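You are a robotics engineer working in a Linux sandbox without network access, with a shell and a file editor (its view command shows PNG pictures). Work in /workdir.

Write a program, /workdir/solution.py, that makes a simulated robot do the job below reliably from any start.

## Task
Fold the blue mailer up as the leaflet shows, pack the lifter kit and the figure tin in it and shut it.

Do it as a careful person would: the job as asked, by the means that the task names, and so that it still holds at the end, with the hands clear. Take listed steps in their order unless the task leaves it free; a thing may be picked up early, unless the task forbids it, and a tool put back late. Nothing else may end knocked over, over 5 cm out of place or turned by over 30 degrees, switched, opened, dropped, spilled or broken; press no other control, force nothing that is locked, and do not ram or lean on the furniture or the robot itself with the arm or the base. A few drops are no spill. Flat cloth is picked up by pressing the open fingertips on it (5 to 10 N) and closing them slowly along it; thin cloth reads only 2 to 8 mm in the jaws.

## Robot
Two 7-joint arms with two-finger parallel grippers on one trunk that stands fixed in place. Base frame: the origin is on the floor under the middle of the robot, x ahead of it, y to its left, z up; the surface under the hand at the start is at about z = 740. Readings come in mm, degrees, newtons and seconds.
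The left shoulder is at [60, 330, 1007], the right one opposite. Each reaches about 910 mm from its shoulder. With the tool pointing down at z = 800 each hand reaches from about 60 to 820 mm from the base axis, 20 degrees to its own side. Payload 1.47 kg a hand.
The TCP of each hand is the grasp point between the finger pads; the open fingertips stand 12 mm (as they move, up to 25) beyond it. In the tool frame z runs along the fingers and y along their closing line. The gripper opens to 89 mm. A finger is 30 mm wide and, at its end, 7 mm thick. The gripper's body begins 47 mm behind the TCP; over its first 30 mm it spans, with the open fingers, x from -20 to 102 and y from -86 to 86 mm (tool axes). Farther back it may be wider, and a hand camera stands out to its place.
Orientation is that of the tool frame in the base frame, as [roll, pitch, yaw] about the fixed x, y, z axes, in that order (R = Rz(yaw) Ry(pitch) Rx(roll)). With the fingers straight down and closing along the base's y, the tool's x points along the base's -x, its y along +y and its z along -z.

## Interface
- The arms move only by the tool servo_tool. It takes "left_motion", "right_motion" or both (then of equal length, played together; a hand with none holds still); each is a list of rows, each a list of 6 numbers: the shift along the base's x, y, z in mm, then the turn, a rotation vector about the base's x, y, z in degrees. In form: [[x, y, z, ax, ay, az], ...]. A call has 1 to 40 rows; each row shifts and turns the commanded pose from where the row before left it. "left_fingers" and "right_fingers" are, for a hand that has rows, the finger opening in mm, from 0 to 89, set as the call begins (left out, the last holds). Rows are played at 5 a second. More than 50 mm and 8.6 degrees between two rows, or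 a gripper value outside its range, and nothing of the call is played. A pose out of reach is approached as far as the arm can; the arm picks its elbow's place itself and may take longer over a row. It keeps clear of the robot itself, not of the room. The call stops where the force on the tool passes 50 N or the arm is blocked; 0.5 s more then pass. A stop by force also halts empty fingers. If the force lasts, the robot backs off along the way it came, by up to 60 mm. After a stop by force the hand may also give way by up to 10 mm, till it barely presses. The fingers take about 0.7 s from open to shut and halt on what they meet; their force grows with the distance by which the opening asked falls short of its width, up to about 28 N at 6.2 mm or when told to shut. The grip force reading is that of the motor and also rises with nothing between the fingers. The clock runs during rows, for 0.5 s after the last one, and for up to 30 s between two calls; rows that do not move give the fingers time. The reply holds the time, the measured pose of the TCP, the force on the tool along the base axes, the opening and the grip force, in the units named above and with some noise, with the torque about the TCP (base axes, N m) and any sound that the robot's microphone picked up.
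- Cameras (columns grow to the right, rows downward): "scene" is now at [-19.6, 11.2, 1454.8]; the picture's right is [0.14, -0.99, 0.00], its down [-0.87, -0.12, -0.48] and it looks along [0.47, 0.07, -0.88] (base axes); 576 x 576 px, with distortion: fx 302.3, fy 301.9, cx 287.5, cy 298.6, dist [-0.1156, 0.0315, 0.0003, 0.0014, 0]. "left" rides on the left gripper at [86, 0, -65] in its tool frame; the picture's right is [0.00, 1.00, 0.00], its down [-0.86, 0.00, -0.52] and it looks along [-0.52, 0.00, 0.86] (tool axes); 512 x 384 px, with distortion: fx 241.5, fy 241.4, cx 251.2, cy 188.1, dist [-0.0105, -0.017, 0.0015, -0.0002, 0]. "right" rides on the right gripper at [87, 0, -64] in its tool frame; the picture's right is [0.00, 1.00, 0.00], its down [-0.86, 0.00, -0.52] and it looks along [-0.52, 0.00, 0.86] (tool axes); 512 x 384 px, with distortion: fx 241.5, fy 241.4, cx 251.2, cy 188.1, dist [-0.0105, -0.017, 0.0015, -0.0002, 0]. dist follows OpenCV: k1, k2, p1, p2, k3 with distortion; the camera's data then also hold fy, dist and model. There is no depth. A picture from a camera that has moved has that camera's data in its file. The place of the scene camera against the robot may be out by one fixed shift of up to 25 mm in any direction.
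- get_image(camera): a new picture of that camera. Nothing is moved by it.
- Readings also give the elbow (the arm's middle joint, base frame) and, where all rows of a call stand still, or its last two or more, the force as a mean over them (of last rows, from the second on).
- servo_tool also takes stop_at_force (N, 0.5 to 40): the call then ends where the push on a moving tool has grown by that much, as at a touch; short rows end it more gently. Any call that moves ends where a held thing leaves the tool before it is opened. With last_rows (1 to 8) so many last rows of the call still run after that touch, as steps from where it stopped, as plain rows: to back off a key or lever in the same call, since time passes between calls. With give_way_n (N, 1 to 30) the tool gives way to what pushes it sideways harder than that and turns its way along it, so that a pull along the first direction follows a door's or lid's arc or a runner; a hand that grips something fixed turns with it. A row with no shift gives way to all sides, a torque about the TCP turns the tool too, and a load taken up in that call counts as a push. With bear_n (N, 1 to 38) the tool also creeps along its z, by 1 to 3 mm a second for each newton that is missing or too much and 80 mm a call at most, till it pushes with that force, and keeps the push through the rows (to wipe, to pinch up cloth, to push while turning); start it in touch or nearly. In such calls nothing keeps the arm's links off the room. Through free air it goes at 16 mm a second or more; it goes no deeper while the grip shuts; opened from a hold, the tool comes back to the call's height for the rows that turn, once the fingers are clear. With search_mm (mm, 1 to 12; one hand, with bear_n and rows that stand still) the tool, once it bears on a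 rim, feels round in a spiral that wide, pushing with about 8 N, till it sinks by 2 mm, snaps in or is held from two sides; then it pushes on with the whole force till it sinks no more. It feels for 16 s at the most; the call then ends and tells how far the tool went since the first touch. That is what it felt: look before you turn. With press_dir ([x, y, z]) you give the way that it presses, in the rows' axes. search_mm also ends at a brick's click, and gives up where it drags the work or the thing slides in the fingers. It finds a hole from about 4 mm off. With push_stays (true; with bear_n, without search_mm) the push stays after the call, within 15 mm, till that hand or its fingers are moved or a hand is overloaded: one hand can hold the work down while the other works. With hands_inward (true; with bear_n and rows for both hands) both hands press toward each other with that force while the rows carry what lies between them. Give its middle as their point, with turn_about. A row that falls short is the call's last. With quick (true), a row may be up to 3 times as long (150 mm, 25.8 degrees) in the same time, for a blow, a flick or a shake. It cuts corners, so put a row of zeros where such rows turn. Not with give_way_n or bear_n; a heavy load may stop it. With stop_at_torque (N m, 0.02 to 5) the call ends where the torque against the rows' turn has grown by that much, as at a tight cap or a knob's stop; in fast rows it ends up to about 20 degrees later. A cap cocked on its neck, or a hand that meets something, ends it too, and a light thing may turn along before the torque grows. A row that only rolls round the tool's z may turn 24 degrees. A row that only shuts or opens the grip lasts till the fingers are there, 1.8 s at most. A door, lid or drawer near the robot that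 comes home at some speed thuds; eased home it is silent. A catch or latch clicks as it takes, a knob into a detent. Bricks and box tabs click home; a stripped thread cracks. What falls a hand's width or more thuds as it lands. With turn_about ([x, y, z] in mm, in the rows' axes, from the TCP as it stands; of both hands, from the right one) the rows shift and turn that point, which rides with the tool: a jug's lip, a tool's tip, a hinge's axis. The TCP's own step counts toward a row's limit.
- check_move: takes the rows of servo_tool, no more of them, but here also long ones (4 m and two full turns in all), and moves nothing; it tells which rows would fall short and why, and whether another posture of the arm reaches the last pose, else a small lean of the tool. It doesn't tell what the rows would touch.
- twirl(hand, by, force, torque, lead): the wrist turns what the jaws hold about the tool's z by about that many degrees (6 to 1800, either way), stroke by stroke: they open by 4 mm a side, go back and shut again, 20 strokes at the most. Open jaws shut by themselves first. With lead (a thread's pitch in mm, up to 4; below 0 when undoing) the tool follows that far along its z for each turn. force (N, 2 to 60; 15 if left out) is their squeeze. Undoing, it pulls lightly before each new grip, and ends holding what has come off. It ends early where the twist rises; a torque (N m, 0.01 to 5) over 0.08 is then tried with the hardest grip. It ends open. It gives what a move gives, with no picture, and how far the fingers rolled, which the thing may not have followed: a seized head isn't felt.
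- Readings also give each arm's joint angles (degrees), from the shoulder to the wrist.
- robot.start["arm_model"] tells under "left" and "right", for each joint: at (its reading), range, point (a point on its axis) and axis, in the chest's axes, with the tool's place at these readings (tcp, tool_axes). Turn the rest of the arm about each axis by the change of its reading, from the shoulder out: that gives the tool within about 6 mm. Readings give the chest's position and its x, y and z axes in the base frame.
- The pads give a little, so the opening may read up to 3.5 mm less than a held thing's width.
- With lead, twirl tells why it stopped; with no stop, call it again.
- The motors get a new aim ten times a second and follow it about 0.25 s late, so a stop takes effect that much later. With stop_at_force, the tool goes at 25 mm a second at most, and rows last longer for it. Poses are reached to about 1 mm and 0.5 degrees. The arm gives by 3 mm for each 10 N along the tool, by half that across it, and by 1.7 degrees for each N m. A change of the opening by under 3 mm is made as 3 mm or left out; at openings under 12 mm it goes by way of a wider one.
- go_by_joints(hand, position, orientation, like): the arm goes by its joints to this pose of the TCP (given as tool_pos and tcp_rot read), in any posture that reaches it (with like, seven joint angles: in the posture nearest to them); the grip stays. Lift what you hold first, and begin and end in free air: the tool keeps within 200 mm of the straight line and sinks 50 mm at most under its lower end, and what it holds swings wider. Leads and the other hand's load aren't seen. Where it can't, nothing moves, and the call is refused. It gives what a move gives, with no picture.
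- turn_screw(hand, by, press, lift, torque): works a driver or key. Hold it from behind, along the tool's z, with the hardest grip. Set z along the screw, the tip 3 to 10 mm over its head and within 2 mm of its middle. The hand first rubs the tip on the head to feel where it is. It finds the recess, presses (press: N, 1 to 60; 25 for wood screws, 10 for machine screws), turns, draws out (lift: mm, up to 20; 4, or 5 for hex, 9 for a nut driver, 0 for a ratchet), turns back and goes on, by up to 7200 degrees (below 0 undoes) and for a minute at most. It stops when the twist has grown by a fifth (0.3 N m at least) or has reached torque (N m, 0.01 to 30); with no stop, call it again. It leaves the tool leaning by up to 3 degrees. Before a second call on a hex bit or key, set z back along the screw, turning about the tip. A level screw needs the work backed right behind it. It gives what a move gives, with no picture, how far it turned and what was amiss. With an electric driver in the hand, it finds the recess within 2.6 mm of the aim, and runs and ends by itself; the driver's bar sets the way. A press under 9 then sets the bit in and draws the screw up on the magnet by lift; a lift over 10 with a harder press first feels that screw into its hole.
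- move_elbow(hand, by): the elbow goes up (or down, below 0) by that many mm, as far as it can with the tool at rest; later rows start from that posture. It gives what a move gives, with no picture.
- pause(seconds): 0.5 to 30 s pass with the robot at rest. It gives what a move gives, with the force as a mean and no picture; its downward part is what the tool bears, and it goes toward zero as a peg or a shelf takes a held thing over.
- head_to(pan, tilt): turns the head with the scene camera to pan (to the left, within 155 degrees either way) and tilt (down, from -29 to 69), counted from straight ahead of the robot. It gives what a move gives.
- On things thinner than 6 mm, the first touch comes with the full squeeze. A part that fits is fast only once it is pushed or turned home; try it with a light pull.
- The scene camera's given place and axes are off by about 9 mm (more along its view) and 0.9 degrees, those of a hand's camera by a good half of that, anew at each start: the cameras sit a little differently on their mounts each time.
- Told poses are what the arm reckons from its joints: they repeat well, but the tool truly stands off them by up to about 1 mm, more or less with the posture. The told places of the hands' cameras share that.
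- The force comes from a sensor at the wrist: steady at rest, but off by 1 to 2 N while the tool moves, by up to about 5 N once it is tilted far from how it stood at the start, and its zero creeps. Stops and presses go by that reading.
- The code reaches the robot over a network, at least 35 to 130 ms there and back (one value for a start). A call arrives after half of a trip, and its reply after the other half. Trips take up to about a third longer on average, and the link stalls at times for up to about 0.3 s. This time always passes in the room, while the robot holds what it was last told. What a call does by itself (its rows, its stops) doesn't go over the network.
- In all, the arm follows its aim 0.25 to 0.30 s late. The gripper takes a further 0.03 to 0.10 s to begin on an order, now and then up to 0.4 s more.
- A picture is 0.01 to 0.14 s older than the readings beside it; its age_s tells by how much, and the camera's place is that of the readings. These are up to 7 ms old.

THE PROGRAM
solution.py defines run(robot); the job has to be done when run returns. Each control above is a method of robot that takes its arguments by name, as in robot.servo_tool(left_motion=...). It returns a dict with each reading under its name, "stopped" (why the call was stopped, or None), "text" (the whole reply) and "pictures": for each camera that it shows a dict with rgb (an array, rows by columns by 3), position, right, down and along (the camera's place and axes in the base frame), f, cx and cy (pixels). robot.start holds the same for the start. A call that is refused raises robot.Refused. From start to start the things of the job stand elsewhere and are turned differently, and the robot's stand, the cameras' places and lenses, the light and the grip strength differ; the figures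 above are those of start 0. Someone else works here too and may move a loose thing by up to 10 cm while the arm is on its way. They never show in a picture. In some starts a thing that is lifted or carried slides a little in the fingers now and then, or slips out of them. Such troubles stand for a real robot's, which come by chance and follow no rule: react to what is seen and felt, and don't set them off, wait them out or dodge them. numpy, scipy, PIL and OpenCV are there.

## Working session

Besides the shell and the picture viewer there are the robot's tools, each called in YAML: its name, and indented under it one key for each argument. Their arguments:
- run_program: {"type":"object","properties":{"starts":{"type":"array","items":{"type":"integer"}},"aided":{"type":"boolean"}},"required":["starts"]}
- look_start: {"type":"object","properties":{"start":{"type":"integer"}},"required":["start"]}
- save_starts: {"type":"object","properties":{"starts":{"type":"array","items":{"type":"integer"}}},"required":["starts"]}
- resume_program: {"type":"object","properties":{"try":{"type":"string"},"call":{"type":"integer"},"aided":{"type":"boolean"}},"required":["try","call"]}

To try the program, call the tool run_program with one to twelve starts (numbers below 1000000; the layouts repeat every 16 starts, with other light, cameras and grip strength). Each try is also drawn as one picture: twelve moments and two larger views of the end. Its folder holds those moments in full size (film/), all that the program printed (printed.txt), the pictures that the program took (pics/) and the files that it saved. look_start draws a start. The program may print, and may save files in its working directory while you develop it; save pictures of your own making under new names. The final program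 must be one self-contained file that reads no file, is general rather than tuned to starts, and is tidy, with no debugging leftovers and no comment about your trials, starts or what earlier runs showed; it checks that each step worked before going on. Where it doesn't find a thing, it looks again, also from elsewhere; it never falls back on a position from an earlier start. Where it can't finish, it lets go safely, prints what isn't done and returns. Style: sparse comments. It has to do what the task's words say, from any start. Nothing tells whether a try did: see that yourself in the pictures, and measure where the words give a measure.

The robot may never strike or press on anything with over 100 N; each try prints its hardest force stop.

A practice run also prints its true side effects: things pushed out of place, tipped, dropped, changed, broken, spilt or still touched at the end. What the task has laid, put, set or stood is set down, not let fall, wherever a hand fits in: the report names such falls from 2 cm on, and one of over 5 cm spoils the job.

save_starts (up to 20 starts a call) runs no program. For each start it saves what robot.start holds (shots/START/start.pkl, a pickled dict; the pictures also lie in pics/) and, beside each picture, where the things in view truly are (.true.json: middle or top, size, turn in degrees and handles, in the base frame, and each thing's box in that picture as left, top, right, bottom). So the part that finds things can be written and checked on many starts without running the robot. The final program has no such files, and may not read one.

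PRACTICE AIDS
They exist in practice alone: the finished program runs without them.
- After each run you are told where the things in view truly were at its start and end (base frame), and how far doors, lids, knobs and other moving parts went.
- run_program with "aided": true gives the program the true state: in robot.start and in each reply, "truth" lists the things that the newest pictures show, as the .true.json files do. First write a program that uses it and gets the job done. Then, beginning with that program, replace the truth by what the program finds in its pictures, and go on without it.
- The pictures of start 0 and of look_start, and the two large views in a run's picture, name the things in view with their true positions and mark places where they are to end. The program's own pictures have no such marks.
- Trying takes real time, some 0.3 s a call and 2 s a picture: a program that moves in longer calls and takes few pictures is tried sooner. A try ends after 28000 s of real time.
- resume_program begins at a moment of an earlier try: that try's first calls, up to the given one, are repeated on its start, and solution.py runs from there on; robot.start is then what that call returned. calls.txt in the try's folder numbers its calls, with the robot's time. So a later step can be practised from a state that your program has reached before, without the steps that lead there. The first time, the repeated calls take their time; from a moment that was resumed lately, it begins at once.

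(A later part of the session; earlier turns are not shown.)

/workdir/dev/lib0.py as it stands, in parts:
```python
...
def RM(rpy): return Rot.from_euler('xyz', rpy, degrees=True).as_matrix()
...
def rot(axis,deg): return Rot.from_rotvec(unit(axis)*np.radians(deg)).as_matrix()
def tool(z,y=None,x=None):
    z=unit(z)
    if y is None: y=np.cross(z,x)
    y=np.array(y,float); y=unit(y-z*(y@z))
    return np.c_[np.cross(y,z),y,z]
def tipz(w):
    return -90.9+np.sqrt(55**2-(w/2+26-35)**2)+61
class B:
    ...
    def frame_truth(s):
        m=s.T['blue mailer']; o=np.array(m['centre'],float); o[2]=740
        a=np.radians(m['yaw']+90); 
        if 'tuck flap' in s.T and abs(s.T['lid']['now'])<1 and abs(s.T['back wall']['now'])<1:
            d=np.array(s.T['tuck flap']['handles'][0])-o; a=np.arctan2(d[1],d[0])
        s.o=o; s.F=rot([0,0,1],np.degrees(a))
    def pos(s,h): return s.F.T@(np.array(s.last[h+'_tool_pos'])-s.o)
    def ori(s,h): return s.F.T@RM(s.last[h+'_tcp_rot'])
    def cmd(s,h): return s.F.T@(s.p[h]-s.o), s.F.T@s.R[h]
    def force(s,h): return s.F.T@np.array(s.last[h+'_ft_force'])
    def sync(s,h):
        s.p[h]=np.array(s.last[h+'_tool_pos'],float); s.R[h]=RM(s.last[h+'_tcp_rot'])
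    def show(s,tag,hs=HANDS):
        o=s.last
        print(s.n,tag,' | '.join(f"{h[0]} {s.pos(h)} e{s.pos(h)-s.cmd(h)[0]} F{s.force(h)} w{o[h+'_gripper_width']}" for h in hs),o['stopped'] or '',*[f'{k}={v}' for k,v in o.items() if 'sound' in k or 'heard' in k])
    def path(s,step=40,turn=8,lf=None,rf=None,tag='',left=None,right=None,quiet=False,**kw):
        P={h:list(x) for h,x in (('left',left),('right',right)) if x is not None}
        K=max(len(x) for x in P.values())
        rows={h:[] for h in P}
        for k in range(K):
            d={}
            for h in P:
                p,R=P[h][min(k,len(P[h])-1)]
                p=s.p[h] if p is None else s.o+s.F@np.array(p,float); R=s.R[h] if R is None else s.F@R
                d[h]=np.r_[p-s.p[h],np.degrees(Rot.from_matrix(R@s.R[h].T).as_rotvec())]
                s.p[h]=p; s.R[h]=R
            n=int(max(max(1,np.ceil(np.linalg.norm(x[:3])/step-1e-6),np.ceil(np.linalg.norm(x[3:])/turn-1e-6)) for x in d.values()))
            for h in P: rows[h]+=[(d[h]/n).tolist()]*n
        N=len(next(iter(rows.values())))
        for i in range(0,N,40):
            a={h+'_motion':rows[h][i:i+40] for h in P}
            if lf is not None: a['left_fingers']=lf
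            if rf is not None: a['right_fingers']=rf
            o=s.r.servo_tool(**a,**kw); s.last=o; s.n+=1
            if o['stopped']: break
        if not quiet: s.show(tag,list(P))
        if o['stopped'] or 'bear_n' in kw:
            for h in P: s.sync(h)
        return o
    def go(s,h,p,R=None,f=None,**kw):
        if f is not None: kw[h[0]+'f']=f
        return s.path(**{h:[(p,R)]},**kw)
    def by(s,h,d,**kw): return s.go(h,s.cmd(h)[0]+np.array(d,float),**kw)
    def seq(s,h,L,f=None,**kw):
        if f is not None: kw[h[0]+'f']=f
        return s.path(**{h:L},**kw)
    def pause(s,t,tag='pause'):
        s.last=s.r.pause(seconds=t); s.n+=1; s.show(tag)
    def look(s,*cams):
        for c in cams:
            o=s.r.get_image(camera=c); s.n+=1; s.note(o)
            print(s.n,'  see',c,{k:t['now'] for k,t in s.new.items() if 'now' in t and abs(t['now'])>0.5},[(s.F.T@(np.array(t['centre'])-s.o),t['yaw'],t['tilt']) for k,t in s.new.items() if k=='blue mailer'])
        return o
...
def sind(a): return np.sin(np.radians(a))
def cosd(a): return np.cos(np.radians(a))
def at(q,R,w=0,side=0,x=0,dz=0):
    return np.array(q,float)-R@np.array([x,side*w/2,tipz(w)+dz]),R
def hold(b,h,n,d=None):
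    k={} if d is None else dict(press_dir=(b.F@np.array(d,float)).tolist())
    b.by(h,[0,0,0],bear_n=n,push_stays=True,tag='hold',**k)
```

run_program:
  starts: [11]
  aided: true

```text
start 11: the program ran to its end; ended at 33 s after 26 calls; force stops 0; side effects: swap box is still touched; picture: runs/006_start11/film.png
truly, at the start (base frame, mm): blue mailer middle [442.0, 231.0, 741.0], turned -87.0 degrees; lifter kit middle [441.0, -127.0, 759.0], turned 41.0 degrees; blue mailer inside top [446.0, 231.0, 743.0], turned -87.0 degrees; figure tin middle [502.0, -205.0, 758.0], turned 34.0 degrees; blue mailer front wall middle [359.0, 226.0, 741.0], turned to 0.0 degrees (shut 90.0, open 0.0); blue mailer right front ear middle [366.0, 119.0, 741.0], turned to -0.0 degrees (shut 90.0, open 0.0); blue mailer right outer wall middle [448.0, 111.0, 741.0], turned to -0.0 degrees (shut 90.0, open 0.0); blue mailer back wall middle [525.0, 235.0, 741.0], turned to -0.0 degrees (shut 90.0, open 0.0); blue mailer left front ear middle [355.0, 334.0, 741.0], turned to -0.0 degrees (shut 90.0, open 0.0); blue mailer left outer wall middle [435.0, 351.0, 741.0], turned to -0.0 degrees (shut 90.0, open 0.0); blue mailer right wall top middle [450.0, 76.0, 741.0], turned to -0.0 degrees (shut 90.0, open 0.0); blue mailer right back ear middle [529.0, 128.0, 741.0], turned to 0.0 degrees (shut 90.0, open 0.0); blue mailer left back ear middle [518.0, 342.0, 741.0], turned to 0.0 degrees (shut 90.0, open 0.0); blue mailer left wall top middle [434.0, 385.0, 741.0], turned to -0.0 degrees (shut 90.0, open 0.0); swap goods board middle [472.0, -166.0, 745.0], turned 38.0 degrees; blue mailer right inner wall middle [451.0, 42.0, 741.0], turned to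 -0.0 degrees (shut 90.0, open 0.0)
truly, at the end (base frame, mm): blue mailer middle [443.0, 232.0, 741.0], turned -87.0 degrees; lifter kit middle [441.0, -127.0, 759.0], turned 41.0 degrees; blue mailer inside top [447.0, 232.0, 743.0], turned -87.0 degrees; figure tin middle [502.0, -205.0, 758.0], turned 34.0 degrees; blue mailer right outer wall middle [449.0, 112.0, 742.0], turned to 0.0 degrees (shut 90.0, open 0.0); blue mailer right back ear middle [530.0, 128.0, 742.0], turned to 0.0 degrees (shut 90.0, open 0.0); blue mailer back wall middle [526.0, 236.0, 742.0], turned to 0.0 degrees (shut 90.0, open 0.0); blue mailer front wall middle [360.0, 227.0, 742.0], turned to 0.0 degrees (shut 90.0, open 0.0); blue mailer right wall top middle [451.0, 77.0, 742.0], turned to -0.0 degrees (shut 90.0, open 0.0); blue mailer left front ear middle [356.0, 335.0, 742.0], turned to 0.0 degrees (shut 90.0, open 0.0); blue mailer right front ear middle [367.0, 120.0, 742.0], turned to 0.0 degrees (shut 90.0, open 0.0); blue mailer right inner wall middle [453.0, 43.0, 742.0], turned to -0.0 degrees (shut 90.0, open 0.0); blue mailer right lid wing middle [612.0, 140.0, 742.0], turned to 0.0 degrees (shut 90.0, open 0.0); blue mailer lid middle [607.0, 240.0, 742.0], turned to -0.0 degrees (shut 90.0, open 0.0); blue mailer left outer wall middle [436.0, 351.0, 742.0], turned to -0.0 degrees (shut 90.0, open 0.0); blue mailer left wall top middle [434.0, 386.0, 742.0], turned to 0.0 degrees (shut 90.0, open 0.0)
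truly, parts that move: blue mailer front wall turns from 90 (shut) to 0 (open) degrees: 0 at the start, 0 to 0 on the way, 0 at the end; blue mailer right front ear turns from 90 (shut) to 0 (open) degrees: -0 at the start, -0 to -0 on the way, 0 at the end; blue mailer right outer wall turns from 90 (shut) to 0 (open) degrees: -0 at the start, -0 to -0 on the way, 0 at the end; blue mailer back wall turns from 90 (shut) to 0 (open) degrees: -0 at the start, -0 to -0 on the way, 0 at the end; blue mailer left front ear turns from 90 (shut) to 0 (open) degrees: -0 at the start, -0 to -0 on the way, 0 at the end; blue mailer left outer wall turns from 90 (shut) to 0 (open) degrees: -0 at the start, -0 to -0 on the way, -0 at the end; blue mailer right wall top turns from 90 (shut) to 0 (open) degrees: -0 at the start, -0 to -0 on the way, -0 at the end; blue mailer right back ear turns from 90 (shut) to 0 (open) degrees: 0 at the start, 0 to 0 on the way, 0 at the end

right_ft_force: [-2.0, -1.7, 6.6]
right_still pressing with: 12
right_moment: [0.05, 0.02, -0.02]
right_gripper_width: 0.0
right_grip_force: 22.0
right_joint angles: [56.3, 42.1, -10.2, 95.8, 39.6, 33.3, 14.5]
right_elbow: [198.1, -139.9, 1190.0]
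right joints allow a turn about the tool's z of: [170.0, -250.0]
chest position: [-0.0, -0.1, 1007.1]
chest axes: [[1.0, 0.0, 0.0001], [0.0, 1.0, 0.0001], [-0.0001, -0.0001, 1.0]]
head pan, tilt: [0.3, 51.8]
5 pause l [-106.6   40.3   34.1] e[-0.2  0.3  1. ] F[-0.1 -0.1  0.1] w39.9 | r [ 30.1 -63.4  26.1] e[ 0.4  0.3 -0.4] F[-4.2 -3.7 11.8] w0.0 
6  l [-106.6   40.4   28.2] e[-0.2  0.4  3.1] F[-0.  -0.1  0.1] w39.9 stopped in row 8 (left hand): the force on the tool changed by as much as was asked; the commanded pose now lies on the row's line, as far along as the tool got
7 pause l [-106.7   40.4   28.2] e[-0.1  0.   0. ] F[-0.1 -0.1  0. ] w39.9 | r [ 30.1 -63.3  26.1] e[ 0.4  0.4 -0.4] F[-3.  -3.5 11.4] w0.0 
8  l [-106.6   40.4   28.2] e[ 0.   0.  -0.5] F[-0.1 -0.1  0.2] w39.9 
9 pause l [-106.6   40.4   28.2] e[ 0.   0.  -0.5] F[-0.  -0.1  0.1] w39.9 | r [ 30.2 -63.3  26.1] e[ 0.5  0.4 -0.4] F[-3.  -3.1 11.4] w0.0 
10   see left {} [(array([0., 0., 1.]), -87.0, 0)]
11  l [-96.   40.7  30.4] e[-1.4  0.2  1.7] F[-0.1  1.4  2.6] w39.9 stopped in row 12 (left hand): the force on the tool changed by as much as was asked; the commanded pose now lies on the row's line, as far along as the tool got
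12 pause l [-95.9  40.7  30.2] e[ 0.1 -0.  -0.2] F[-1.2  1.2  5.1] w39.9 | r [ 30.1 -63.   26. ] e[ 0.4  0.7 -0.5] F[-3.1 -3.3 11.2] w0.0 
13  l [-95.8  40.7  30.3] e[-0.8 -0.  -0.1] F[-1.1  1.1  5.1] w39.9 
14  l [-96.3  40.6  31.5] e[-1.4 -0.1 -2.2] F[ 0.1 -0.1  0.1] w39.9 
15  l [-95.8  40.5  34.5] e[-1.2 -0.2 -2.4] F[-0.  -0.1  0.1] w39.9 
16  l [-95.2  40.9  39.6] e[-1.1  0.3 -1.7] F[-0.  -0.2 -0.1] w39.9 
17  l [-92.6  41.1  49.8] e[-1.3  0.4 -2. ] F[ 0.1 -0.2 -0.1] w39.9 
18   see left {} [(array([ 1. , -0.1,  1. ]), -87.0, 0)]
19  l [-87.6  41.   60. ] e[-0.9  0.4 -1.6] F[-0.  -0.2  0.1] w39.9 
20  l [-77.3  41.   72.8] e[-0.6  0.3 -1.8] F[-0.  -0.2  0. ] w39.9 
21  l [-64.   41.2  83.2] e[-0.3  0.5 -1.3] F[-0.  -0.3  0.1] w39.9 
22   see left {} [(array([1.1, 0.9, 1. ]), -87.0, 0)]
23  l [-104.1   41.4   82.9] e[-0.3  0.7 -1.6] F[-0.2 -0.1  0. ] w39.9 
24   see left {} [(array([1.1, 0.9, 1. ]), -87.0, 0)]
25   see right {} [(array([1.1, 0.9, 1. ]), -87.0, 0)]
26   see scene {} [(array([1.1, 0.9, 1. ]), -87.0, 0)]
```

```bash
cd /workdir; python3 - <<'EOF'
s=open('dev/lib0.py').read()
old=s[s.index("        N=len(next(iter(rows.values())))"):s.index("    def go(s,h,p")]
new='''        N=len(next(iter(rows.values())))
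        for i in range(0,N,40):
            a={h+'_motion':rows[h][i:i+40] for h in P}
            if lf is not None: a['left_fingers']=lf
            if rf is not None: a['right_fingers']=rf
            o=s.r.servo_tool(**a,**kw); s.last=o; s.n+=1
            if o['stopped']: break
        if o['stopped']:
            import re
            m=re.search(r'row (\\d+)',o['stopped'])
            for h in P:
                if m and 'line' in o['stopped']:
                    k=i+int(m.group(1))-1; A=np.array(rows[h]); p=P0[h][0]+A[:k,:3].sum(0); R=P0[h][1]
                    d=A[k,:3]; t=(np.array(o[h+'_tool_pos'])-p)@d/max(d@d,1e-9)
                    s.p[h]=p+t*d
                    if np.abs(A[:,3:]).sum()>0.1: s.R[h]=RM(o[h+'_tcp_rot'])
                else: s.sync(h)
            if 'line' in o['stopped']: o['stopped']='STOP'
        elif 'bear_n' in kw:
            for h in P: s.sync(h)
        if not quiet: s.show(tag,list(P))
        return o
'''
s=s.replace(old,new).replace("        rows={h:[] for h in P}\n","        rows={h:[] for h in P}; P0={h:(s.p[h],s.R[h]) for h in P}\n")
open('dev/lib0.py','w').write(s)
EOF
cat > dev/e3.py <<'EOF'
def run(robot):
    b=B(robot); b.frame_truth()
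    # support function of the finger on the bare table
    q=np.array([-90,-220,0.])
    b.go('left',[0,150,300],quiet=True)
    R0=tool(D,x=V)
    b.go('right',q+[0,0,120],R0,f=60,quiet=True)
    for ax,L in ((V,(0,4,10,20,30,45)),(U,(4,10,20,35,50))):
      for t in L:
        R=rot(ax,t)@R0
        side=0 if (ax is U or t==0) else (1 if R[2,1]<0 else -1)
        x=0 if ax is V else (15 if R[2,0]<0 else -15)
        p,R=at(q+[0,0,8+t/6],R,60,side,x)
        b.go('right',p+[0,0,10],R,quiet=True); b.go('right',p,R,quiet=True)
        b.by('right',[0,0,-20],stop_at_force=2,step=1,quiet=True); b.last=robot.pause(seconds=0.5)
        Rm=b.ori('right'); w=b.last['right_gripper_width']
        print('ax',ax,t,'ref z %.2f'%((b.pos('right')+Rm@np.array([x,side*w/2,tipz(w)]))[2]),b.force('right'),w)
        b.by('right',[0,0,15],quiet=True)
EOF
cat dev/lib0.py dev/e3.py > solution.py
```

```text
(no output)
```

run_program:
  starts: [11]
  aided: true

```text
start 11: the program ran to its end; ended at 84 s after 57 calls; force stops 0; side effects: none; picture: runs/007_start11/film.png
truly, at the start (base frame, mm): blue mailer middle [442.0, 231.0, 741.0], turned -87.0 degrees; lifter kit middle [441.0, -127.0, 759.0], turned 41.0 degrees; blue mailer inside top [446.0, 231.0, 743.0], turned -87.0 degrees; figure tin middle [502.0, -205.0, 758.0], turned 34.0 degrees; blue mailer front wall middle [359.0, 226.0, 741.0], turned to 0.0 degrees (shut 90.0, open 0.0); blue mailer right front ear middle [366.0, 119.0, 741.0], turned to -0.0 degrees (shut 90.0, open 0.0); blue mailer right outer wall middle [448.0, 111.0, 741.0], turned to -0.0 degrees (shut 90.0, open 0.0); blue mailer back wall middle [525.0, 235.0, 741.0], turned to -0.0 degrees (shut 90.0, open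 0.0); blue mailer left front ear middle [355.0, 334.0, 741.0], turned to -0.0 degrees (shut 90.0, open 0.0); blue mailer left outer wall middle [435.0, 351.0, 741.0], turned to -0.0 degrees (shut 90.0, open 0.0); blue mailer right wall top middle [450.0, 76.0, 741.0], turned to -0.0 degrees (shut 90.0, open 0.0); blue mailer right back ear middle [529.0, 128.0, 741.0], turned to 0.0 degrees (shut 90.0, open 0.0); blue mailer left back ear middle [518.0, 342.0, 741.0], turned to 0.0 degrees (shut 90.0, open 0.0); blue mailer left wall top middle [434.0, 385.0, 741.0], turned to -0.0 degrees (shut 90.0, open 0.0); swap goods board middle [472.0, -166.0, 745.0], turned 38.0 degrees; blue mailer right inner wall middle [451.0, 42.0, 741.0], turned to -0.0 degrees (shut 90.0, open 0.0)
truly, at the end (base frame, mm): blue mailer middle [442.0, 231.0, 741.0], turned -87.0 degrees; lifter kit middle [441.0, -127.0, 759.0], turned 41.0 degrees; blue mailer inside top [446.0, 231.0, 743.0], turned -87.0 degrees; figure tin middle [502.0, -205.0, 758.0], turned 34.0 degrees; blue mailer right inner wall middle [451.0, 42.0, 741.0], turned to -0.0 degrees (shut 90.0, open 0.0); blue mailer right wall top middle [450.0, 76.0, 741.0], turned to -0.0 degrees (shut 90.0, open 0.0); blue mailer right front ear middle [366.0, 119.0, 741.0], turned to -0.0 degrees (shut 90.0, open 0.0); blue mailer right outer wall middle [448.0, 111.0, 741.0], turned to -0.0 degrees (shut 90.0, open 0.0); swap goods board middle [472.0, -166.0, 745.0], turned 38.0 degrees; blue mailer right back ear middle [529.0, 128.0, 741.0], turned to 0.0 degrees (shut 90.0, open 0.0); blue mailer front wall middle [359.0, 226.0, 741.0], turned to 0.0 degrees (shut 90.0, open 0.0); blue mailer right lid wing middle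 [611.0, 139.0, 741.0], turned to 0.0 degrees (shut 90.0, open 0.0); blue mailer back wall middle [525.0, 235.0, 741.0], turned to -0.0 degrees (shut 90.0, open 0.0); blue mailer left wall top middle [434.0, 385.0, 741.0], turned to -0.0 degrees (shut 90.0, open 0.0); blue mailer left outer wall middle [435.0, 351.0, 741.0], turned to -0.0 degrees (shut 90.0, open 0.0); blue mailer left inner wall middle [432.0, 419.0, 741.0], turned to -0.0 degrees (shut 90.0, open 0.0)
truly, parts that move: blue mailer front wall turns from 90 (shut) to 0 (open) degrees: 0 at the start, 0 to 0 on the way, 0 at the end; blue mailer right front ear turns from 90 (shut) to 0 (open) degrees: -0 at the start, -0 to -0 on the way, -0 at the end; blue mailer right outer wall turns from 90 (shut) to 0 (open) degrees: -0 at the start, -0 to -0 on the way, -0 at the end; blue mailer back wall turns from 90 (shut) to 0 (open) degrees: -0 at the start, -0 to -0 on the way, -0 at the end; blue mailer left front ear turns from 90 (shut) to 0 (open) degrees: -0 at the start, -0 to -0 on the way, -0 at the end; blue mailer left outer wall turns from 90 (shut) to 0 (open) degrees: -0 at the start, -0 to -0 on the way, -0 at the end; blue mailer right wall top turns from 90 (shut) to 0 (open) degrees: -0 at the start, -0 to -0 on the way, -0 at the end; blue mailer right back ear turns from 90 (shut) to 0 (open) degrees: 0 at the start, 0 to 0 on the way, 0 at the end
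ax [0. 1. 0.] 0 ref z 0.19 [0. 0. 0.] 60.1
ax [0. 1. 0.] 4 ref z 0.29 [-0.1 -0.2  1.1] 60.1
ax [0. 1. 0.] 10 ref z 0.83 [ 0.2 -0.1  0.3] 60.1
ax [0. 1. 0.] 20 ref z 1.91 [-0.3 -0.1  0.9] 60.1
ax [0. 1. 0.] 30 ref z 2.74 [-0.9 -0.4  1.7] 59.7
ax [0. 1. 0.] 45 ref z 4.44 [ 0.1 -0.5  0.6] 60.1
ax [1. 0. 0.] 4 ref z -0.01 [-0.2 -0.2  0.3] 60.1
ax [1. 0. 0.] 10 ref z 0.24 [-0.5 -0.2  0.3] 60.1
ax [1. 0. 0.] 20 ref z 0.33 [-0.4 -0.3  0.1] 60.1
ax [1. 0. 0.] 35 ref z 0.17 [-0.4 -0.4  0.5] 60.1
ax [1. 0. 0.] 50 ref z 0.26 [-0.4 -0.5  0.2] 60.1
```

```bash
cd /workdir; cat > dev/e3.py <<'EOF'
def run(robot):
    b=B(robot); b.frame_truth()
    Rr=rot(U,20)@tool(D,x=U)
    b.path(left=[([-150,40,120],tool(D,x=-V))],right=[([30,-65,150],rot(U,20)@tool(D,x=V))],lf=40,rf=0,quiet=True)
    b.path(right=[at([30,-55,10],Rr)],quiet=True)
    o=b.by('right',[0,0,-10],stop_at_force=3,step=2,quiet=True)
    hold(b,'right',15,D)
    for name,R,w,side,x,off in (('outer',tool(D,x=-V),0,0,0,6),('side',tool(D,x=-U),0,0,-15,0),('inner',rot(V,-2.8)@tool(D,x=-V),85,1,0,0)):
        print(name)
        p,R=at([-118-off,45,5],R,w,side,x)
        b.go('left',p+[0,0,20],R,f=w,quiet=True); b.go('left',p,R,quiet=True)
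        b.by('left',[0,0,-8],stop_at_force=2,step=1,tag='table')
        b.by('left',[3,0,0],step=1)
        for k in range(4):
            b.by('left',[1,0,0],step=1)
            if b.force('left')[0]<-3.5: break
        p0=b.cmd('left')[0]; L=62.5
        for th in (2,5,10,20):
            b.go('left',p0+[L*(1-cosd(th)),0,L*sind(th)],step=2,tag=f'th{th}')
        b.look('left')
        b.by('left',[-20,0,0],quiet=True)
        b.look('left')
EOF
cat dev/lib0.py dev/e3.py > solution.py
```

```text
(no output)
```

run_program:
  starts: [11]
  aided: true

```text
start 11: the program ran to its end; ended at 60 s after 49 calls; force stops 0; side effects: swap box is still touched; picture: runs/008_start11/film.png
truly, at the start (base frame, mm): blue mailer middle [442.0, 231.0, 741.0], turned -87.0 degrees; lifter kit middle [441.0, -127.0, 759.0], turned 41.0 degrees; blue mailer inside top [446.0, 231.0, 743.0], turned -87.0 degrees; figure tin middle [502.0, -205.0, 758.0], turned 34.0 degrees; blue mailer front wall middle [359.0, 226.0, 741.0], turned to 0.0 degrees (shut 90.0, open 0.0); blue mailer right front ear middle [366.0, 119.0, 741.0], turned to -0.0 degrees (shut 90.0, open 0.0); blue mailer right outer wall middle [448.0, 111.0, 741.0], turned to -0.0 degrees (shut 90.0, open 0.0); blue mailer back wall middle [525.0, 235.0, 741.0], turned to -0.0 degrees (shut 90.0, open 0.0); blue mailer left front ear middle [355.0, 334.0, 741.0], turned to -0.0 degrees (shut 90.0, open 0.0); blue mailer left outer wall middle [435.0, 351.0, 741.0], turned to -0.0 degrees (shut 90.0, open 0.0); blue mailer right wall top middle [450.0, 76.0, 741.0], turned to -0.0 degrees (shut 90.0, open 0.0); blue mailer right back ear middle [529.0, 128.0, 741.0], turned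 to 0.0 degrees (shut 90.0, open 0.0); blue mailer left back ear middle [518.0, 342.0, 741.0], turned to 0.0 degrees (shut 90.0, open 0.0); blue mailer left wall top middle [434.0, 385.0, 741.0], turned to -0.0 degrees (shut 90.0, open 0.0); swap goods board middle [472.0, -166.0, 745.0], turned 38.0 degrees; blue mailer right inner wall middle [451.0, 42.0, 741.0], turned to -0.0 degrees (shut 90.0, open 0.0)
truly, at the end (base frame, mm): blue mailer middle [445.0, 233.0, 741.0], turned -88.0 degrees; lifter kit middle [441.0, -127.0, 759.0], turned 41.0 degrees; blue mailer inside top [449.0, 234.0, 743.0], turned -88.0 degrees; figure tin middle [502.0, -205.0, 758.0], turned 34.0 degrees; blue mailer front wall middle [362.0, 230.0, 742.0], turned to 1.3 degrees (shut 90.0, open 0.0); blue mailer right outer wall middle [450.0, 113.0, 742.0], turned to 0.0 degrees (shut 90.0, open 0.0); blue mailer right back ear middle [531.0, 129.0, 742.0], turned to 0.0 degrees (shut 90.0, open 0.0); blue mailer left front ear middle [359.0, 337.0, 742.0], turned to 0.0 degrees (shut 90.0, open 0.0); blue mailer back wall middle [528.0, 237.0, 741.0], turned to 0.0 degrees (shut 90.0, open 0.0); blue mailer right wall top middle [451.0, 79.0, 742.0], turned to -0.0 degrees (shut 90.0, open 0.0); blue mailer right front ear middle [368.0, 123.0, 742.0], turned to 0.0 degrees (shut 90.0, open 0.0); blue mailer left outer wall middle [440.0, 353.0, 742.0], turned to -0.0 degrees (shut 90.0, open 0.0); blue mailer right inner wall middle [453.0, 45.0, 742.0], turned to -0.0 degrees (shut 90.0, open 0.0); blue mailer right lid wing middle [613.0, 140.0, 742.0], turned to 0.0 degrees (shut 90.0, open 0.0); blue mailer left wall top middle [439.0, 388.0, 742.0], turned to -0.0 degrees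 (shut 90.0, open 0.0); blue mailer lid middle [609.0, 240.0, 742.0], turned to -0.0 degrees (shut 90.0, open 0.0)
truly, parts that move: blue mailer front wall turns from 90 (shut) to 0 (open) degrees: 0 at the start, 0 to 3.5 on the way, 1.3 at the end; blue mailer right front ear turns from 90 (shut) to 0 (open) degrees: -0 at the start, -0 to -0 on the way, 0 at the end; blue mailer right outer wall turns from 90 (shut) to 0 (open) degrees: -0 at the start, -0 to -0 on the way, 0 at the end; blue mailer back wall turns from 90 (shut) to 0 (open) degrees: -0 at the start, -0 to -0 on the way, 0 at the end; blue mailer left front ear turns from 90 (shut) to 0 (open) degrees: -0 at the start, -0 to -0 on the way, 0 at the end; blue mailer left outer wall turns from 90 (shut) to 0 (open) degrees: -0 at the start, -0 to -0 on the way, -0 at the end; blue mailer right wall top turns from 90 (shut) to 0 (open) degrees: -0 at the start, -0 to -0 on the way, -0 at the end; blue mailer right back ear turns from 90 (shut) to 0 (open) degrees: 0 at the start, 0 to 0 on the way, 0 at the end
120.5   45.6   24.6] e[0.5 0.6 0. ] F[-0.1  0.   0.1] w0.0 
9  l [-119.7   45.5   24.8] e[0.3 0.5 0.2] F[-0.2 -0.2  0.2] w0.0 
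10  l [-119.5   45.5   24.4] e[-0.5  0.5 -0.2] F[-1.9  0.5  2.7] w0.0 
11  l [-118.5   45.5   24.5] e[-0.5  0.5 -0.1] F[-2.7  0.8  0.7] w0.0 
12  l [-118.3   45.6   24.5] e[-1.3  0.6 -0.1] F[-3.8  0.6  1.6] w0.0 
13 th2 l [-117.9   46.    26. ] e[-0.9  1.  -0.8] F[-2.8  1.2 -0.5] w0.0 
14 th5 l [-117.2   46.4   28.5] e[-0.5  1.4 -1.5] F[-2.5  0.8 -1. ] w0.0 
15 th10 l [-115.2   45.9   35. ] e[ 0.9  0.9 -0.5] F[ 0.   0.  -0.1] w0.0 
16 th20 l [-112.9   45.4   46.3] e[0.4 0.4 0.3] F[-0.  -0.2  0.1] w0.0 
17   see left {'front wall': 0.9} [(array([2.1, 1.9, 1. ]), -88.0, 0)]
19   see left {'front wall': 0.9} [(array([2.1, 1.9, 1. ]), -88.0, 0)]
side
22 table l [-133.3   45.3   24.6] e[-0.3  0.3  0. ] F[-0.1 -0.2  0.1] w0.0 STOP
23  l [-129.4   45.5   24.5] e[ 0.6  0.5 -0.1] F[-0.1 -0.4  0.2] w0.0 
24  l [-129.3   45.6   24.5] e[-0.3  0.6 -0.1] F[ 0.5 -0.5  1.8] w0.0 
25  l [-128.4   45.5   24.5] e[-0.4  0.5 -0.1] F[-0.  -0.1  0.1] w0.0 
26  l [-126.9   46.1   24.9] e[0.1 1.1 0.3] F[-0.  -0.2  0.2] w0.0 
27  l [-126.4   46.1   24.4] e[-0.4  1.1 -0.2] F[-1.3 -0.1  1.7] w0.0 
28 th2 l [-126.2   46.1   26.3] e[-0.2  1.1 -0.5] F[-2.2  0.4  0. ] w0.0 
29 th5 l [-124.6   45.8   30.2] e[1.2 0.8 0.2] F[-0.2 -0.4 -0.1] w0.0 
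30 th10 l [-125.    45.8   34.8] e[ 0.1  0.8 -0.7] F[ 0.1 -0.1  0.1] w0.0 
31 th20 l [-122.4   45.8   45.7] e[-0.1  0.8 -0.3] F[-0.1 -0.1  0.1] w0.0 
32   see left {'front wall': 1.2} [(array([3.1, 1.8, 1. ]), -88.0, 0)]
34   see left {'front wall': 1.2} [(array([3.1, 1.8, 1. ]), -88.0, 0)]
inner
37 table l [-76.2  45.9  16.3] e[0.  0.9 0. ] F[-0.2 -0.3  0.1] w84.8 STOP
38  l [-73.2  45.9  16.3] e[0.  0.9 0. ] F[-0.1 -0.2  0. ] w84.8 
39  l [-71.4  45.6  16.7] e[0.8 0.6 0.4] F[-0.1 -0.2  0.1] w84.8 
40  l [-70.9  46.1  16.2] e[ 0.3  1.1 -0.1] F[-0.2  0.   0.1] w84.8 
41  l [-70.3  45.7  16.4] e[-0.1  0.7  0.1] F[-0.2 -0.2  0. ] w84.8 
42  l [-69.3  45.8  16.5] e[-0.1  0.8  0.2] F[-0.3 -0.2  0.1] w84.8 
43 th2 l [-68.9  46.6  17.8] e[ 0.3  1.6 -0.7] F[-0.2 -0.2  0. ] w84.8 
44 th5 l [-68.7  46.3  21.4] e[ 0.3  1.3 -0.3] F[-0.2 -0.2 -0.1] w84.8 
45 th10 l [-68.3  46.2  26.9] e[-0.   1.2 -0.3] F[-0.1 -0.1  0.1] w84.8 
46 th20 l [-65.1  46.1  37.7] e[0.4 1.1 0. ] F[-0.1 -0.2  0.1] w84.8 
47   see left {'front wall': 1.3} [(array([3.1, 1.8, 1. ]), -88.0, 0)]
49   see left {'front wall': 1.3} [(array([3.1, 1.8, 1. ]), -88.0, 0)]
```

```bash
cd /workdir; cat > dev/e3.py <<'EOF'
def run(robot):
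    b=B(robot); b.frame_truth()
    Rr=rot(V,10)@tool(D,x=U)
    b.path(left=[([-150,40,120],tool(D,x=-V))],right=[([30,-65,150],tool(D,x=V))],lf=0,rf=60,quiet=True)
    b.path(right=[at([35,20,30],Rr,60,0,15),at([35,20,8],Rr,60,0,15)])
    o=b.by('right',[0,0,-10],stop_at_force=3,step=2)
    hold(b,'right',25,D)
    for name,R,w,side,x,off in (('outer',tool(D,x=-V),0,0,0,6),):
        print(name)
        p,R=at([-118-off,28,5],R,w,side,x)
        b.go('left',p+[0,0,20],R,f=w,quiet=True); b.go('left',p,R,quiet=True)
        b.by('left',[0,0,-8],stop_at_force=2,step=1,tag='table')
        b.by('left',[4,0,0],step=1)
        pd=(b.F@U).tolist()
        b.by('left',[0,0,0],bear_n=6,press_dir=pd,push_stays=True)
        b.pause(0.5)
        L=62.5; t0=0
        for th in (2,5,10,20,30):
            b.by('left',[L*(cosd(t0)-cosd(th)),0,L*(sind(th)-sind(t0))],step=2,tag=f'th{th}',bear_n=6,press_dir=pd,push_stays=True); t0=th
            b.look('left')
        b.pause(0.5)
        b.by('left',[-20,0,0],quiet=True)
        b.look('left')
        b.pause(5)
        b.look('left')
EOF
cat dev/lib0.py dev/e3.py > solution.py
```

```text
(no output)
```

run_program:
  starts: [11]
  aided: true

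```text
start 11: the program ran to its end; ended at 32 s after 25 calls; force stops 0; side effects: none; picture: runs/009_start11/film.png
truly, at the start (base frame, mm): blue mailer middle [442.0, 231.0, 741.0], turned -87.0 degrees; lifter kit middle [441.0, -127.0, 759.0], turned 41.0 degrees; blue mailer inside top [446.0, 231.0, 743.0], turned -87.0 degrees; figure tin middle [502.0, -205.0, 758.0], turned 34.0 degrees; blue mailer front wall middle [359.0, 226.0, 741.0], turned to 0.0 degrees (shut 90.0, open 0.0); blue mailer right front ear middle [366.0, 119.0, 741.0], turned to -0.0 degrees (shut 90.0, open 0.0); blue mailer right outer wall middle [448.0, 111.0, 741.0], turned to -0.0 degrees (shut 90.0, open 0.0); blue mailer back wall middle [525.0, 235.0, 741.0], turned to -0.0 degrees (shut 90.0, open 0.0); blue mailer left front ear middle [355.0, 334.0, 741.0], turned to -0.0 degrees (shut 90.0, open 0.0); blue mailer left outer wall middle [435.0, 351.0, 741.0], turned to -0.0 degrees (shut 90.0, open 0.0); blue mailer right wall top middle [450.0, 76.0, 741.0], turned to -0.0 degrees (shut 90.0, open 0.0); blue mailer right back ear middle [529.0, 128.0, 741.0], turned to 0.0 degrees (shut 90.0, open 0.0); blue mailer left back ear middle [518.0, 342.0, 741.0], turned to 0.0 degrees (shut 90.0, open 0.0); blue mailer left wall top middle [434.0, 385.0, 741.0], turned to -0.0 degrees (shut 90.0, open 0.0); swap goods board middle [472.0, -166.0, 745.0], turned 38.0 degrees; blue mailer right inner wall middle [451.0, 42.0, 741.0], turned to -0.0 degrees (shut 90.0, open 0.0)
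truly, at the end (base frame, mm): blue mailer middle [457.0, 231.0, 742.0], turned -87.0 degrees; lifter kit middle [441.0, -127.0, 759.0], turned 41.0 degrees; blue mailer inside top [461.0, 232.0, 743.0], turned -87.0 degrees; blue mailer front wall middle [375.0, 227.0, 742.0], turned to -0.0 degrees (shut 90.0, open 0.0); blue mailer back wall middle [540.0, 236.0, 742.0], turned to 0.0 degrees (shut 90.0, open 0.0); blue mailer left front ear middle [370.0, 335.0, 742.0], turned to 0.0 degrees (shut 90.0, open 0.0); blue mailer left outer wall middle [451.0, 351.0, 742.0], turned to 0.0 degrees (shut 90.0, open 0.0); blue mailer right outer wall middle [463.0, 112.0, 742.0], turned to 0.0 degrees (shut 90.0, open 0.0); blue mailer left back ear middle [533.0, 343.0, 742.0], turned to 0.0 degrees (shut 90.0, open 0.0); blue mailer right back ear middle [544.0, 128.0, 742.0], turned to 0.0 degrees (shut 90.0, open 0.0); blue mailer right front ear middle [381.0, 120.0, 742.0], turned to 0.0 degrees (shut 90.0, open 0.0); blue mailer left wall top middle [449.0, 386.0, 742.0], turned to -0.0 degrees (shut 90.0, open 0.0); blue mailer lid middle [621.0, 240.0, 742.0], turned to 0.0 degrees (shut 90.0, open 0.0); blue mailer right wall top middle [465.0, 77.0, 742.0], turned to -0.0 degrees (shut 90.0, open 0.0); blue mailer left lid wing middle [616.0, 340.0, 742.0], turned to 0.0 degrees (shut 90.0, open 0.0); blue mailer left inner wall middle [448.0, 420.0, 742.0], turned to -0.0 degrees (shut 90.0, open 0.0)
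truly, parts that move: blue mailer front wall turns from 90 (shut) to 0 (open) degrees: 0 at the start, 0 to 0 on the way, -0 at the end; blue mailer right front ear turns from 90 (shut) to 0 (open) degrees: -0 at the start, -0 to -0 on the way, 0 at the end; blue mailer right outer wall turns from 90 (shut) to 0 (open) degrees: -0 at the start, -0 to -0 on the way, 0 at the end; blue mailer back wall turns from 90 (shut) to 0 (open) degrees: -0 at the start, -0 to -0 on the way, 0 at the end; blue mailer left front ear turns from 90 (shut) to 0 (open) degrees: -0 at the start, -0 to -0 on the way, 0 at the end; blue mailer left outer wall turns from 90 (shut) to 0 (open) degrees: -0 at the start, -0 to -0 on the way, 0 at the end; blue mailer right wall top turns from 90 (shut) to 0 (open) degrees: -0 at the start, -0 to -0 on the way, -0 at the end; blue mailer right back ear turns from 90 (shut) to 0 (open) degrees: 0 at the start, 0 to 0 on the way, 0 at the end
2  r [22.9  3.3 69.1] e[ -1.  -16.7  37.9] F[-0.  -0.4 -0.1] w60.1 
3  r [22.8  3.5 59.8] e[ -1.  -16.5  38.6] F[-0.  -0.6  0.2] w60.1 
4 hold r [22.9  3.2 53.1] e[0. 0. 0.] F[-0.  -0.1  0.6] w60.1 
outer
7 table l [-123.9   28.9   24.4] e[0.1 0.9 0. ] F[0.  0.  0.4] w0.0 STOP
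8  l [-119.8   28.5   24.4] e[0.2 0.5 0. ] F[-0.1  0.   0. ] w0.0 
9  l [-117.    28.5   24.3] e[0. 0. 0.] F[-0.3  0.   0.2] w0.0 
10 pause l [-111.7   28.1   24.7] e[ 5.3 -0.4  0.4] F[-0.2 -0.1  0. ] w0.0 | r [23.1  3.5 38.6] e[  0.2   0.3 -14.5] F[-0.1  0.2  0.2] w60.1 
11 th2 l [-105.4   28.6   26.7] e[0. 0. 0.] F[-0.1 -0.1  0. ] w0.0 
12   see left {} [(array([15. , -0.8,  2. ]), -87.0, 0)]
13 th5 l [-99.9  28.5  29.9] e[0. 0. 0.] F[-0.  -0.1  0. ] w0.0 
14   see left {} [(array([15. , -0.8,  2. ]), -87.0, 0)]
15 th10 l [-90.2  28.5  35.6] e[0. 0. 0.] F[-0.1 -0.2 -0.1] w0.0 
16   see left {} [(array([15. , -0.8,  2. ]), -87.0, 0)]
17 th20 l [-69.9  28.3  46. ] e[0. 0. 0.] F[0. 0. 0.] w0.0 
18   see left {} [(array([15. , -0.8,  2. ]), -87.0, 0)]
19 th30 l [-59.   29.9  54.8] e[0. 0. 0.] F[-2.   2.9 -1.5] w0.0 
20   see left {} [(array([15. , -0.8,  2. ]), -87.0, 0)]
21 pause l [-55.2  29.8  54.8] e[ 3.8 -0.1  0. ] F[-2.7  2.9  0.1] w0.0 | r [25.4  1.8 38.4] e[  2.5  -1.4 -14.7] F[ 2.5 -3.2  0.2] w60.1 
23   see left {} [(array([15. , -0.8,  2. ]), -87.0, 0)]
24 pause l [-72.8  28.6  55.5] e[ 6.2 -1.3  0.7] F[ 0.2 -0.1  0. ] w0.0 | r [23.2  3.5 38.7] e[  0.3   0.3 -14.4] F[-0.1 -0.2  0.1] w60.1 
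25   see left {} [(array([15. , -0.8,  2. ]), -87.0, 0)]
```

```bash
cd /workdir; python3 - <<'EOF'
s=open('dev/lib0.py').read()
s=s.replace("        if not quiet: s.show(tag,list(P))\n","        if 'short' in o['text'] or 'reach' in o['text']: print('   TEXT',[l for l in o['text'].split('\\n') if not l.startswith(('left_','right_','chest','head','time'))])\n        if not quiet: s.show(tag,list(P))\n")
open('dev/lib0.py','w').write(s)
EOF
cat > dev/e3.py <<'EOF'
def run(robot):
    b=B(robot); b.frame_truth()
    Rr=rot(U,25)@tool(D,x=V)
    b.path(left=[([-150,40,120],tool(D,x=-V))],right=[([30,-65,150],Rr)],lf=0,rf=30,quiet=True)
    b.path(right=[at([15,5,30],Rr,30,0,-15),at([15,5,8],Rr,30,0,-15)])
    o=b.by('right',[0,0,-10],stop_at_force=3,step=2)
    hold(b,'right',25,D)
    for name,R,w,side,x,off in (('outer',tool(D,x=-V),0,0,0,6),):
        print(name)
        p,R=at([-118-off,26,5],R,w,side,x)
        b.go('left',p+[0,0,20],R,f=w,quiet=True); b.go('left',p,R,quiet=True)
        b.by('left',[0,0,-8],stop_at_force=2,step=1,tag='table')
        b.by('left',[4,0,0],step=1)
        pd=(b.F@U).tolist()
        b.by('left',[0,0,0],bear_n=6,press_dir=pd,push_stays=True)
        b.pause(0.5)
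        L=62.5; t0=0
        for th in (2,5,10,20,30):
            b.by('left',[L*(cosd(t0)-cosd(th)),0,L*(sind(th)-sind(t0))],step=2,tag=f'th{th}',bear_n=6,press_dir=pd,push_stays=True); t0=th
            b.look('left')
        b.pause(0.5)
        b.by('left',[-20,0,0],quiet=True)
        b.look('left')
        b.pause(5)
        b.look('left')
EOF
cat dev/lib0.py dev/e3.py > solution.py
```

```text
(no output)
```

run_program:
  starts: [14]
  aided: true

```text
start 14: the program ran to its end; ended at 31 s after 25 calls; force stops 0; side effects: swap box is still touched; picture: runs/010_start14/film.png
truly, at the start (base frame, mm): blue mailer middle [342.0, 149.0, 741.0], turned -87.0 degrees; lifter kit middle [373.0, -216.0, 759.0], turned 80.0 degrees; blue mailer inside top [346.0, 150.0, 743.0], turned -87.0 degrees; figure tin middle [471.0, -239.0, 758.0], turned 73.0 degrees; blue mailer left lid wing middle [502.0, 257.0, 741.0], turned to 0.0 degrees (shut 90.0, open 0.0); blue mailer left back ear middle [419.0, 261.0, 741.0], turned to 0.0 degrees (shut 90.0, open 0.0); blue mailer lid middle [507.0, 157.0, 741.0], turned to -0.0 degrees (shut 90.0, open 0.0); blue mailer back wall middle [425.0, 153.0, 741.0], turned to -0.0 degrees (shut 90.0, open 0.0); blue mailer left outer wall middle [337.0, 269.0, 741.0], turned to -0.0 degrees (shut 90.0, open 0.0); swap goods board middle [422.0, -227.0, 745.0], turned 77.0 degrees; blue mailer tuck flap middle [584.0, 161.0, 741.0], turned to -0.0 degrees (shut 90.0, open 0.0); blue mailer left wall top middle [335.0, 304.0, 741.0], turned to -0.0 degrees (shut 90.0, open 0.0); blue mailer left inner wall middle [333.0, 338.0, 741.0], turned to -0.0 degrees (shut 90.0, open 0.0); blue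 mailer right lid wing middle [511.0, 57.0, 741.0], turned to 0.0 degrees (shut 90.0, open 0.0); blue mailer right back ear middle [429.0, 46.0, 741.0], turned to 0.0 degrees (shut 90.0, open 0.0); blue mailer right inner wall middle [351.0, -39.0, 741.0], turned to -0.0 degrees (shut 90.0, open 0.0)
truly, at the end (base frame, mm): blue mailer middle [346.0, 152.0, 741.0], turned -88.0 degrees; lifter kit middle [373.0, -216.0, 759.0], turned 80.0 degrees; blue mailer inside top [350.0, 152.0, 743.0], turned -88.0 degrees; figure tin middle [471.0, -239.0, 758.0], turned 73.0 degrees; blue mailer front wall middle [264.0, 149.0, 742.0], turned to 0.0 degrees (shut 90.0, open 0.0); blue mailer back wall middle [430.0, 155.0, 742.0], turned to 0.0 degrees (shut 90.0, open 0.0); blue mailer left front ear middle [261.0, 256.0, 742.0], turned to 0.0 degrees (shut 90.0, open 0.0); blue mailer left outer wall middle [342.0, 272.0, 742.0], turned to 0.0 degrees (shut 90.0, open 0.0); blue mailer left back ear middle [424.0, 262.0, 742.0], turned to 0.0 degrees (shut 90.0, open 0.0); blue mailer right outer wall middle [351.0, 32.0, 742.0], turned to 0.0 degrees (shut 90.0, open 0.0); blue mailer right front ear middle [269.0, 41.0, 742.0], turned to 0.0 degrees (shut 90.0, open 0.0); blue mailer left wall top middle [341.0, 307.0, 742.0], turned to -0.0 degrees (shut 90.0, open 0.0); blue mailer lid middle [511.0, 158.0, 742.0], turned to -0.0 degrees (shut 90.0, open 0.0); blue mailer right wall top middle [352.0, -3.0, 742.0], turned to -0.0 degrees (shut 90.0, open 0.0); blue mailer left lid wing middle [507.0, 258.0, 742.0], turned to 0.0 degrees (shut 90.0, open 0.0); blue mailer left inner wall middle [339.0, 341.0, 742.0], turned to -0.0 degrees (shut 90.0, open 0.0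)
truly, parts that move: blue mailer left lid wing turns from 90 (shut) to 0 (open) degrees: 0 at the start, 0 to 0 on the way, 0 at the end; blue mailer left back ear turns from 90 (shut) to 0 (open) degrees: 0 at the start, 0 to 0 on the way, 0 at the end; blue mailer lid turns from 90 (shut) to 0 (open) degrees: -0 at the start, -0 to -0 on the way, -0 at the end; blue mailer back wall turns from 90 (shut) to 0 (open) degrees: -0 at the start, -0 to -0 on the way, 0 at the end; blue mailer left outer wall turns from 90 (shut) to 0 (open) degrees: -0 at the start, -0 to -0 on the way, 0 at the end; blue mailer tuck flap turns from 90 (shut) to 0 (open) degrees: -0 at the start, -0 to -0 on the way, -0 at the end; blue mailer left wall top turns from 90 (shut) to 0 (open) degrees: -0 at the start, -0 to -0 on the way, -0 at the end; blue mailer left inner wall turns from 90 (shut) to 0 (open) degrees: -0 at the start, -0 to -0 on the way, -0 at the end
2  r [15.   8.5 36.5] e[ 0.   0.3 -0.3] F[0.2 0.3 0.4] w30.0 
3  r [14.6  7.8 32. ] e[-0.4 -0.3  0. ] F[ 0.2 -0.1  0.3] w30.0 STOP
4 hold r [15.5  8.5 31.6] e[0. 0. 0.] F[-1.7 -2.8 10. ] w30.4 
outer
7 table l [-124.    25.7   22. ] e[ 0.  -0.3  0.6] F[0.  0.2 0.2] w0.0 
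8  l [-119.8   26.1   21.2] e[ 0.2  0.1 -0.2] F[-0.  -0.1 -0.4] w0.0 
9  l [-119.4   26.3   21.2] e[0. 0. 0.] F[-3.8 -0.4  0.7] w0.0 
10 pause l [-117.9   26.6   21.1] e[ 1.5  0.3 -0.1] F[-6.7  0.7  2. ] w0.0 | r [17.6  9.1 31.1] e[ 2.   0.6 -0.5] F[-2.8 -5.5 23.3] w31.2 
11 th2 l [-118.2   26.8   23.1] e[0. 0. 0.] F[-3.8  1.2 -0.8] w0.0 
12   see left {'front wall': 1.8} [(array([2.1, 1.9, 1. ]), -88.0, 0)]
13 th5 l [-117.3   26.9   26. ] e[0. 0. 0.] F[-3.5  1.3 -1.1] w0.0 
14   see left {'front wall': 4.2} [(array([3.1, 1.8, 1. ]), -88.0, 0)]
15 th10 l [-116.4   27.    31. ] e[0. 0. 0.] F[-5.5  0.6 -1.8] w0.0 
16   see left {'front wall': 8.7} [(array([3.1, 1.8, 1. ]), -88.0, 0)]
17 th20 l [-107.3   25.5   43.4] e[0. 0. 0.] F[-0.2 -0.1  0.1] w0.0 
18   see left {} [(array([4.1, 2.8, 1. ]), -88.0, 0)]
19 th30 l [-87.3  25.6  53.2] e[0. 0. 0.] F[-0.2 -0.2  0.2] w0.0 
20   see left {} [(array([4.1, 2.8, 1. ]), -88.0, 0)]
21 pause l [-79.6  25.4  53.2] e[ 7.7 -0.2  0. ] F[-0.  -0.4  0.3] w0.0 | r [18.7 10.  31.1] e[ 3.2  1.4 -0.5] F[-1.8 -4.8 24. ] w31.5 
23   see left {} [(array([4.1, 2.8, 1. ]), -88.0, 0)]
24 pause l [-95.9  25.9  53. ] e[11.4  0.3 -0.2] F[0.1 0.1 0. ] w0.0 | r [18.7 10.1 31.1] e[ 3.2  1.5 -0.5] F[-1.9 -4.3 23.9] w31.5 
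25   see left {} [(array([4.1, 2.8, 1. ]), -88.0, 0)]
```

```bash
cd /workdir; cat > dev/e3.py <<'EOF'
def run(robot):
    b=B(robot); b.frame_truth()
    Rr=rot(U,25)@tool(D,x=V)
    b.path(left=[([-150,40,120],tool(D,x=-V))],right=[([30,-65,150],Rr)],lf=0,rf=30,quiet=True)
    b.path(right=[at([15,5,30],Rr,30,0,-15),at([15,5,8],Rr,30,0,-15)],quiet=True)
    o=b.by('right',[0,0,-10],stop_at_force=3,step=2,quiet=True)
    hold(b,'right',30,D)
    p,R=at([-124,26,5],tool(D,x=-V))
    b.go('left',p+[0,0,20],R,f=0,quiet=True); b.go('left',p,R,quiet=True)
    b.by('left',[0,0,-6],stop_at_force=2,step=1,tag='table')
    b.by('left',[5,0,0],step=1)
    for k in range(6):
        f=-b.force('left')[0]
        if f>7.5: break
        b.by('left',[min(2,(9-f)/3),0,0])
    L=62.5; t0=0
    for th in (3,6,9,12,16,20,25,30,40,50,60,75,90):
        f=b.force('left'); fr=-f[0]*cosd(t0)+f[2]*sind(t0)
        want=9 if t0<20 else 3
        dr=np.clip((want-fr)/4,-1,1) if t0<40 else 0
        b.by('left',[L*(cosd(t0)-cosd(th))+dr*cosd(t0),0,L*(sind(th)-sind(t0))-dr*sind(t0)],step=2,tag=f'th{th}'); t0=th
        f=b.force('left'); print('     M',-L*(f[0]*sind(th)+f[2]*cosd(th)))
        if th in (6,12,20,30,60,90): b.look('left')
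    b.by('left',[-50,0,0],step=5,quiet=True)
    b.look('left')
    b.pause(10)
    b.look('left','scene')
EOF
cat dev/lib0.py dev/e3.py > solution.py
```

```text
(no output)
```

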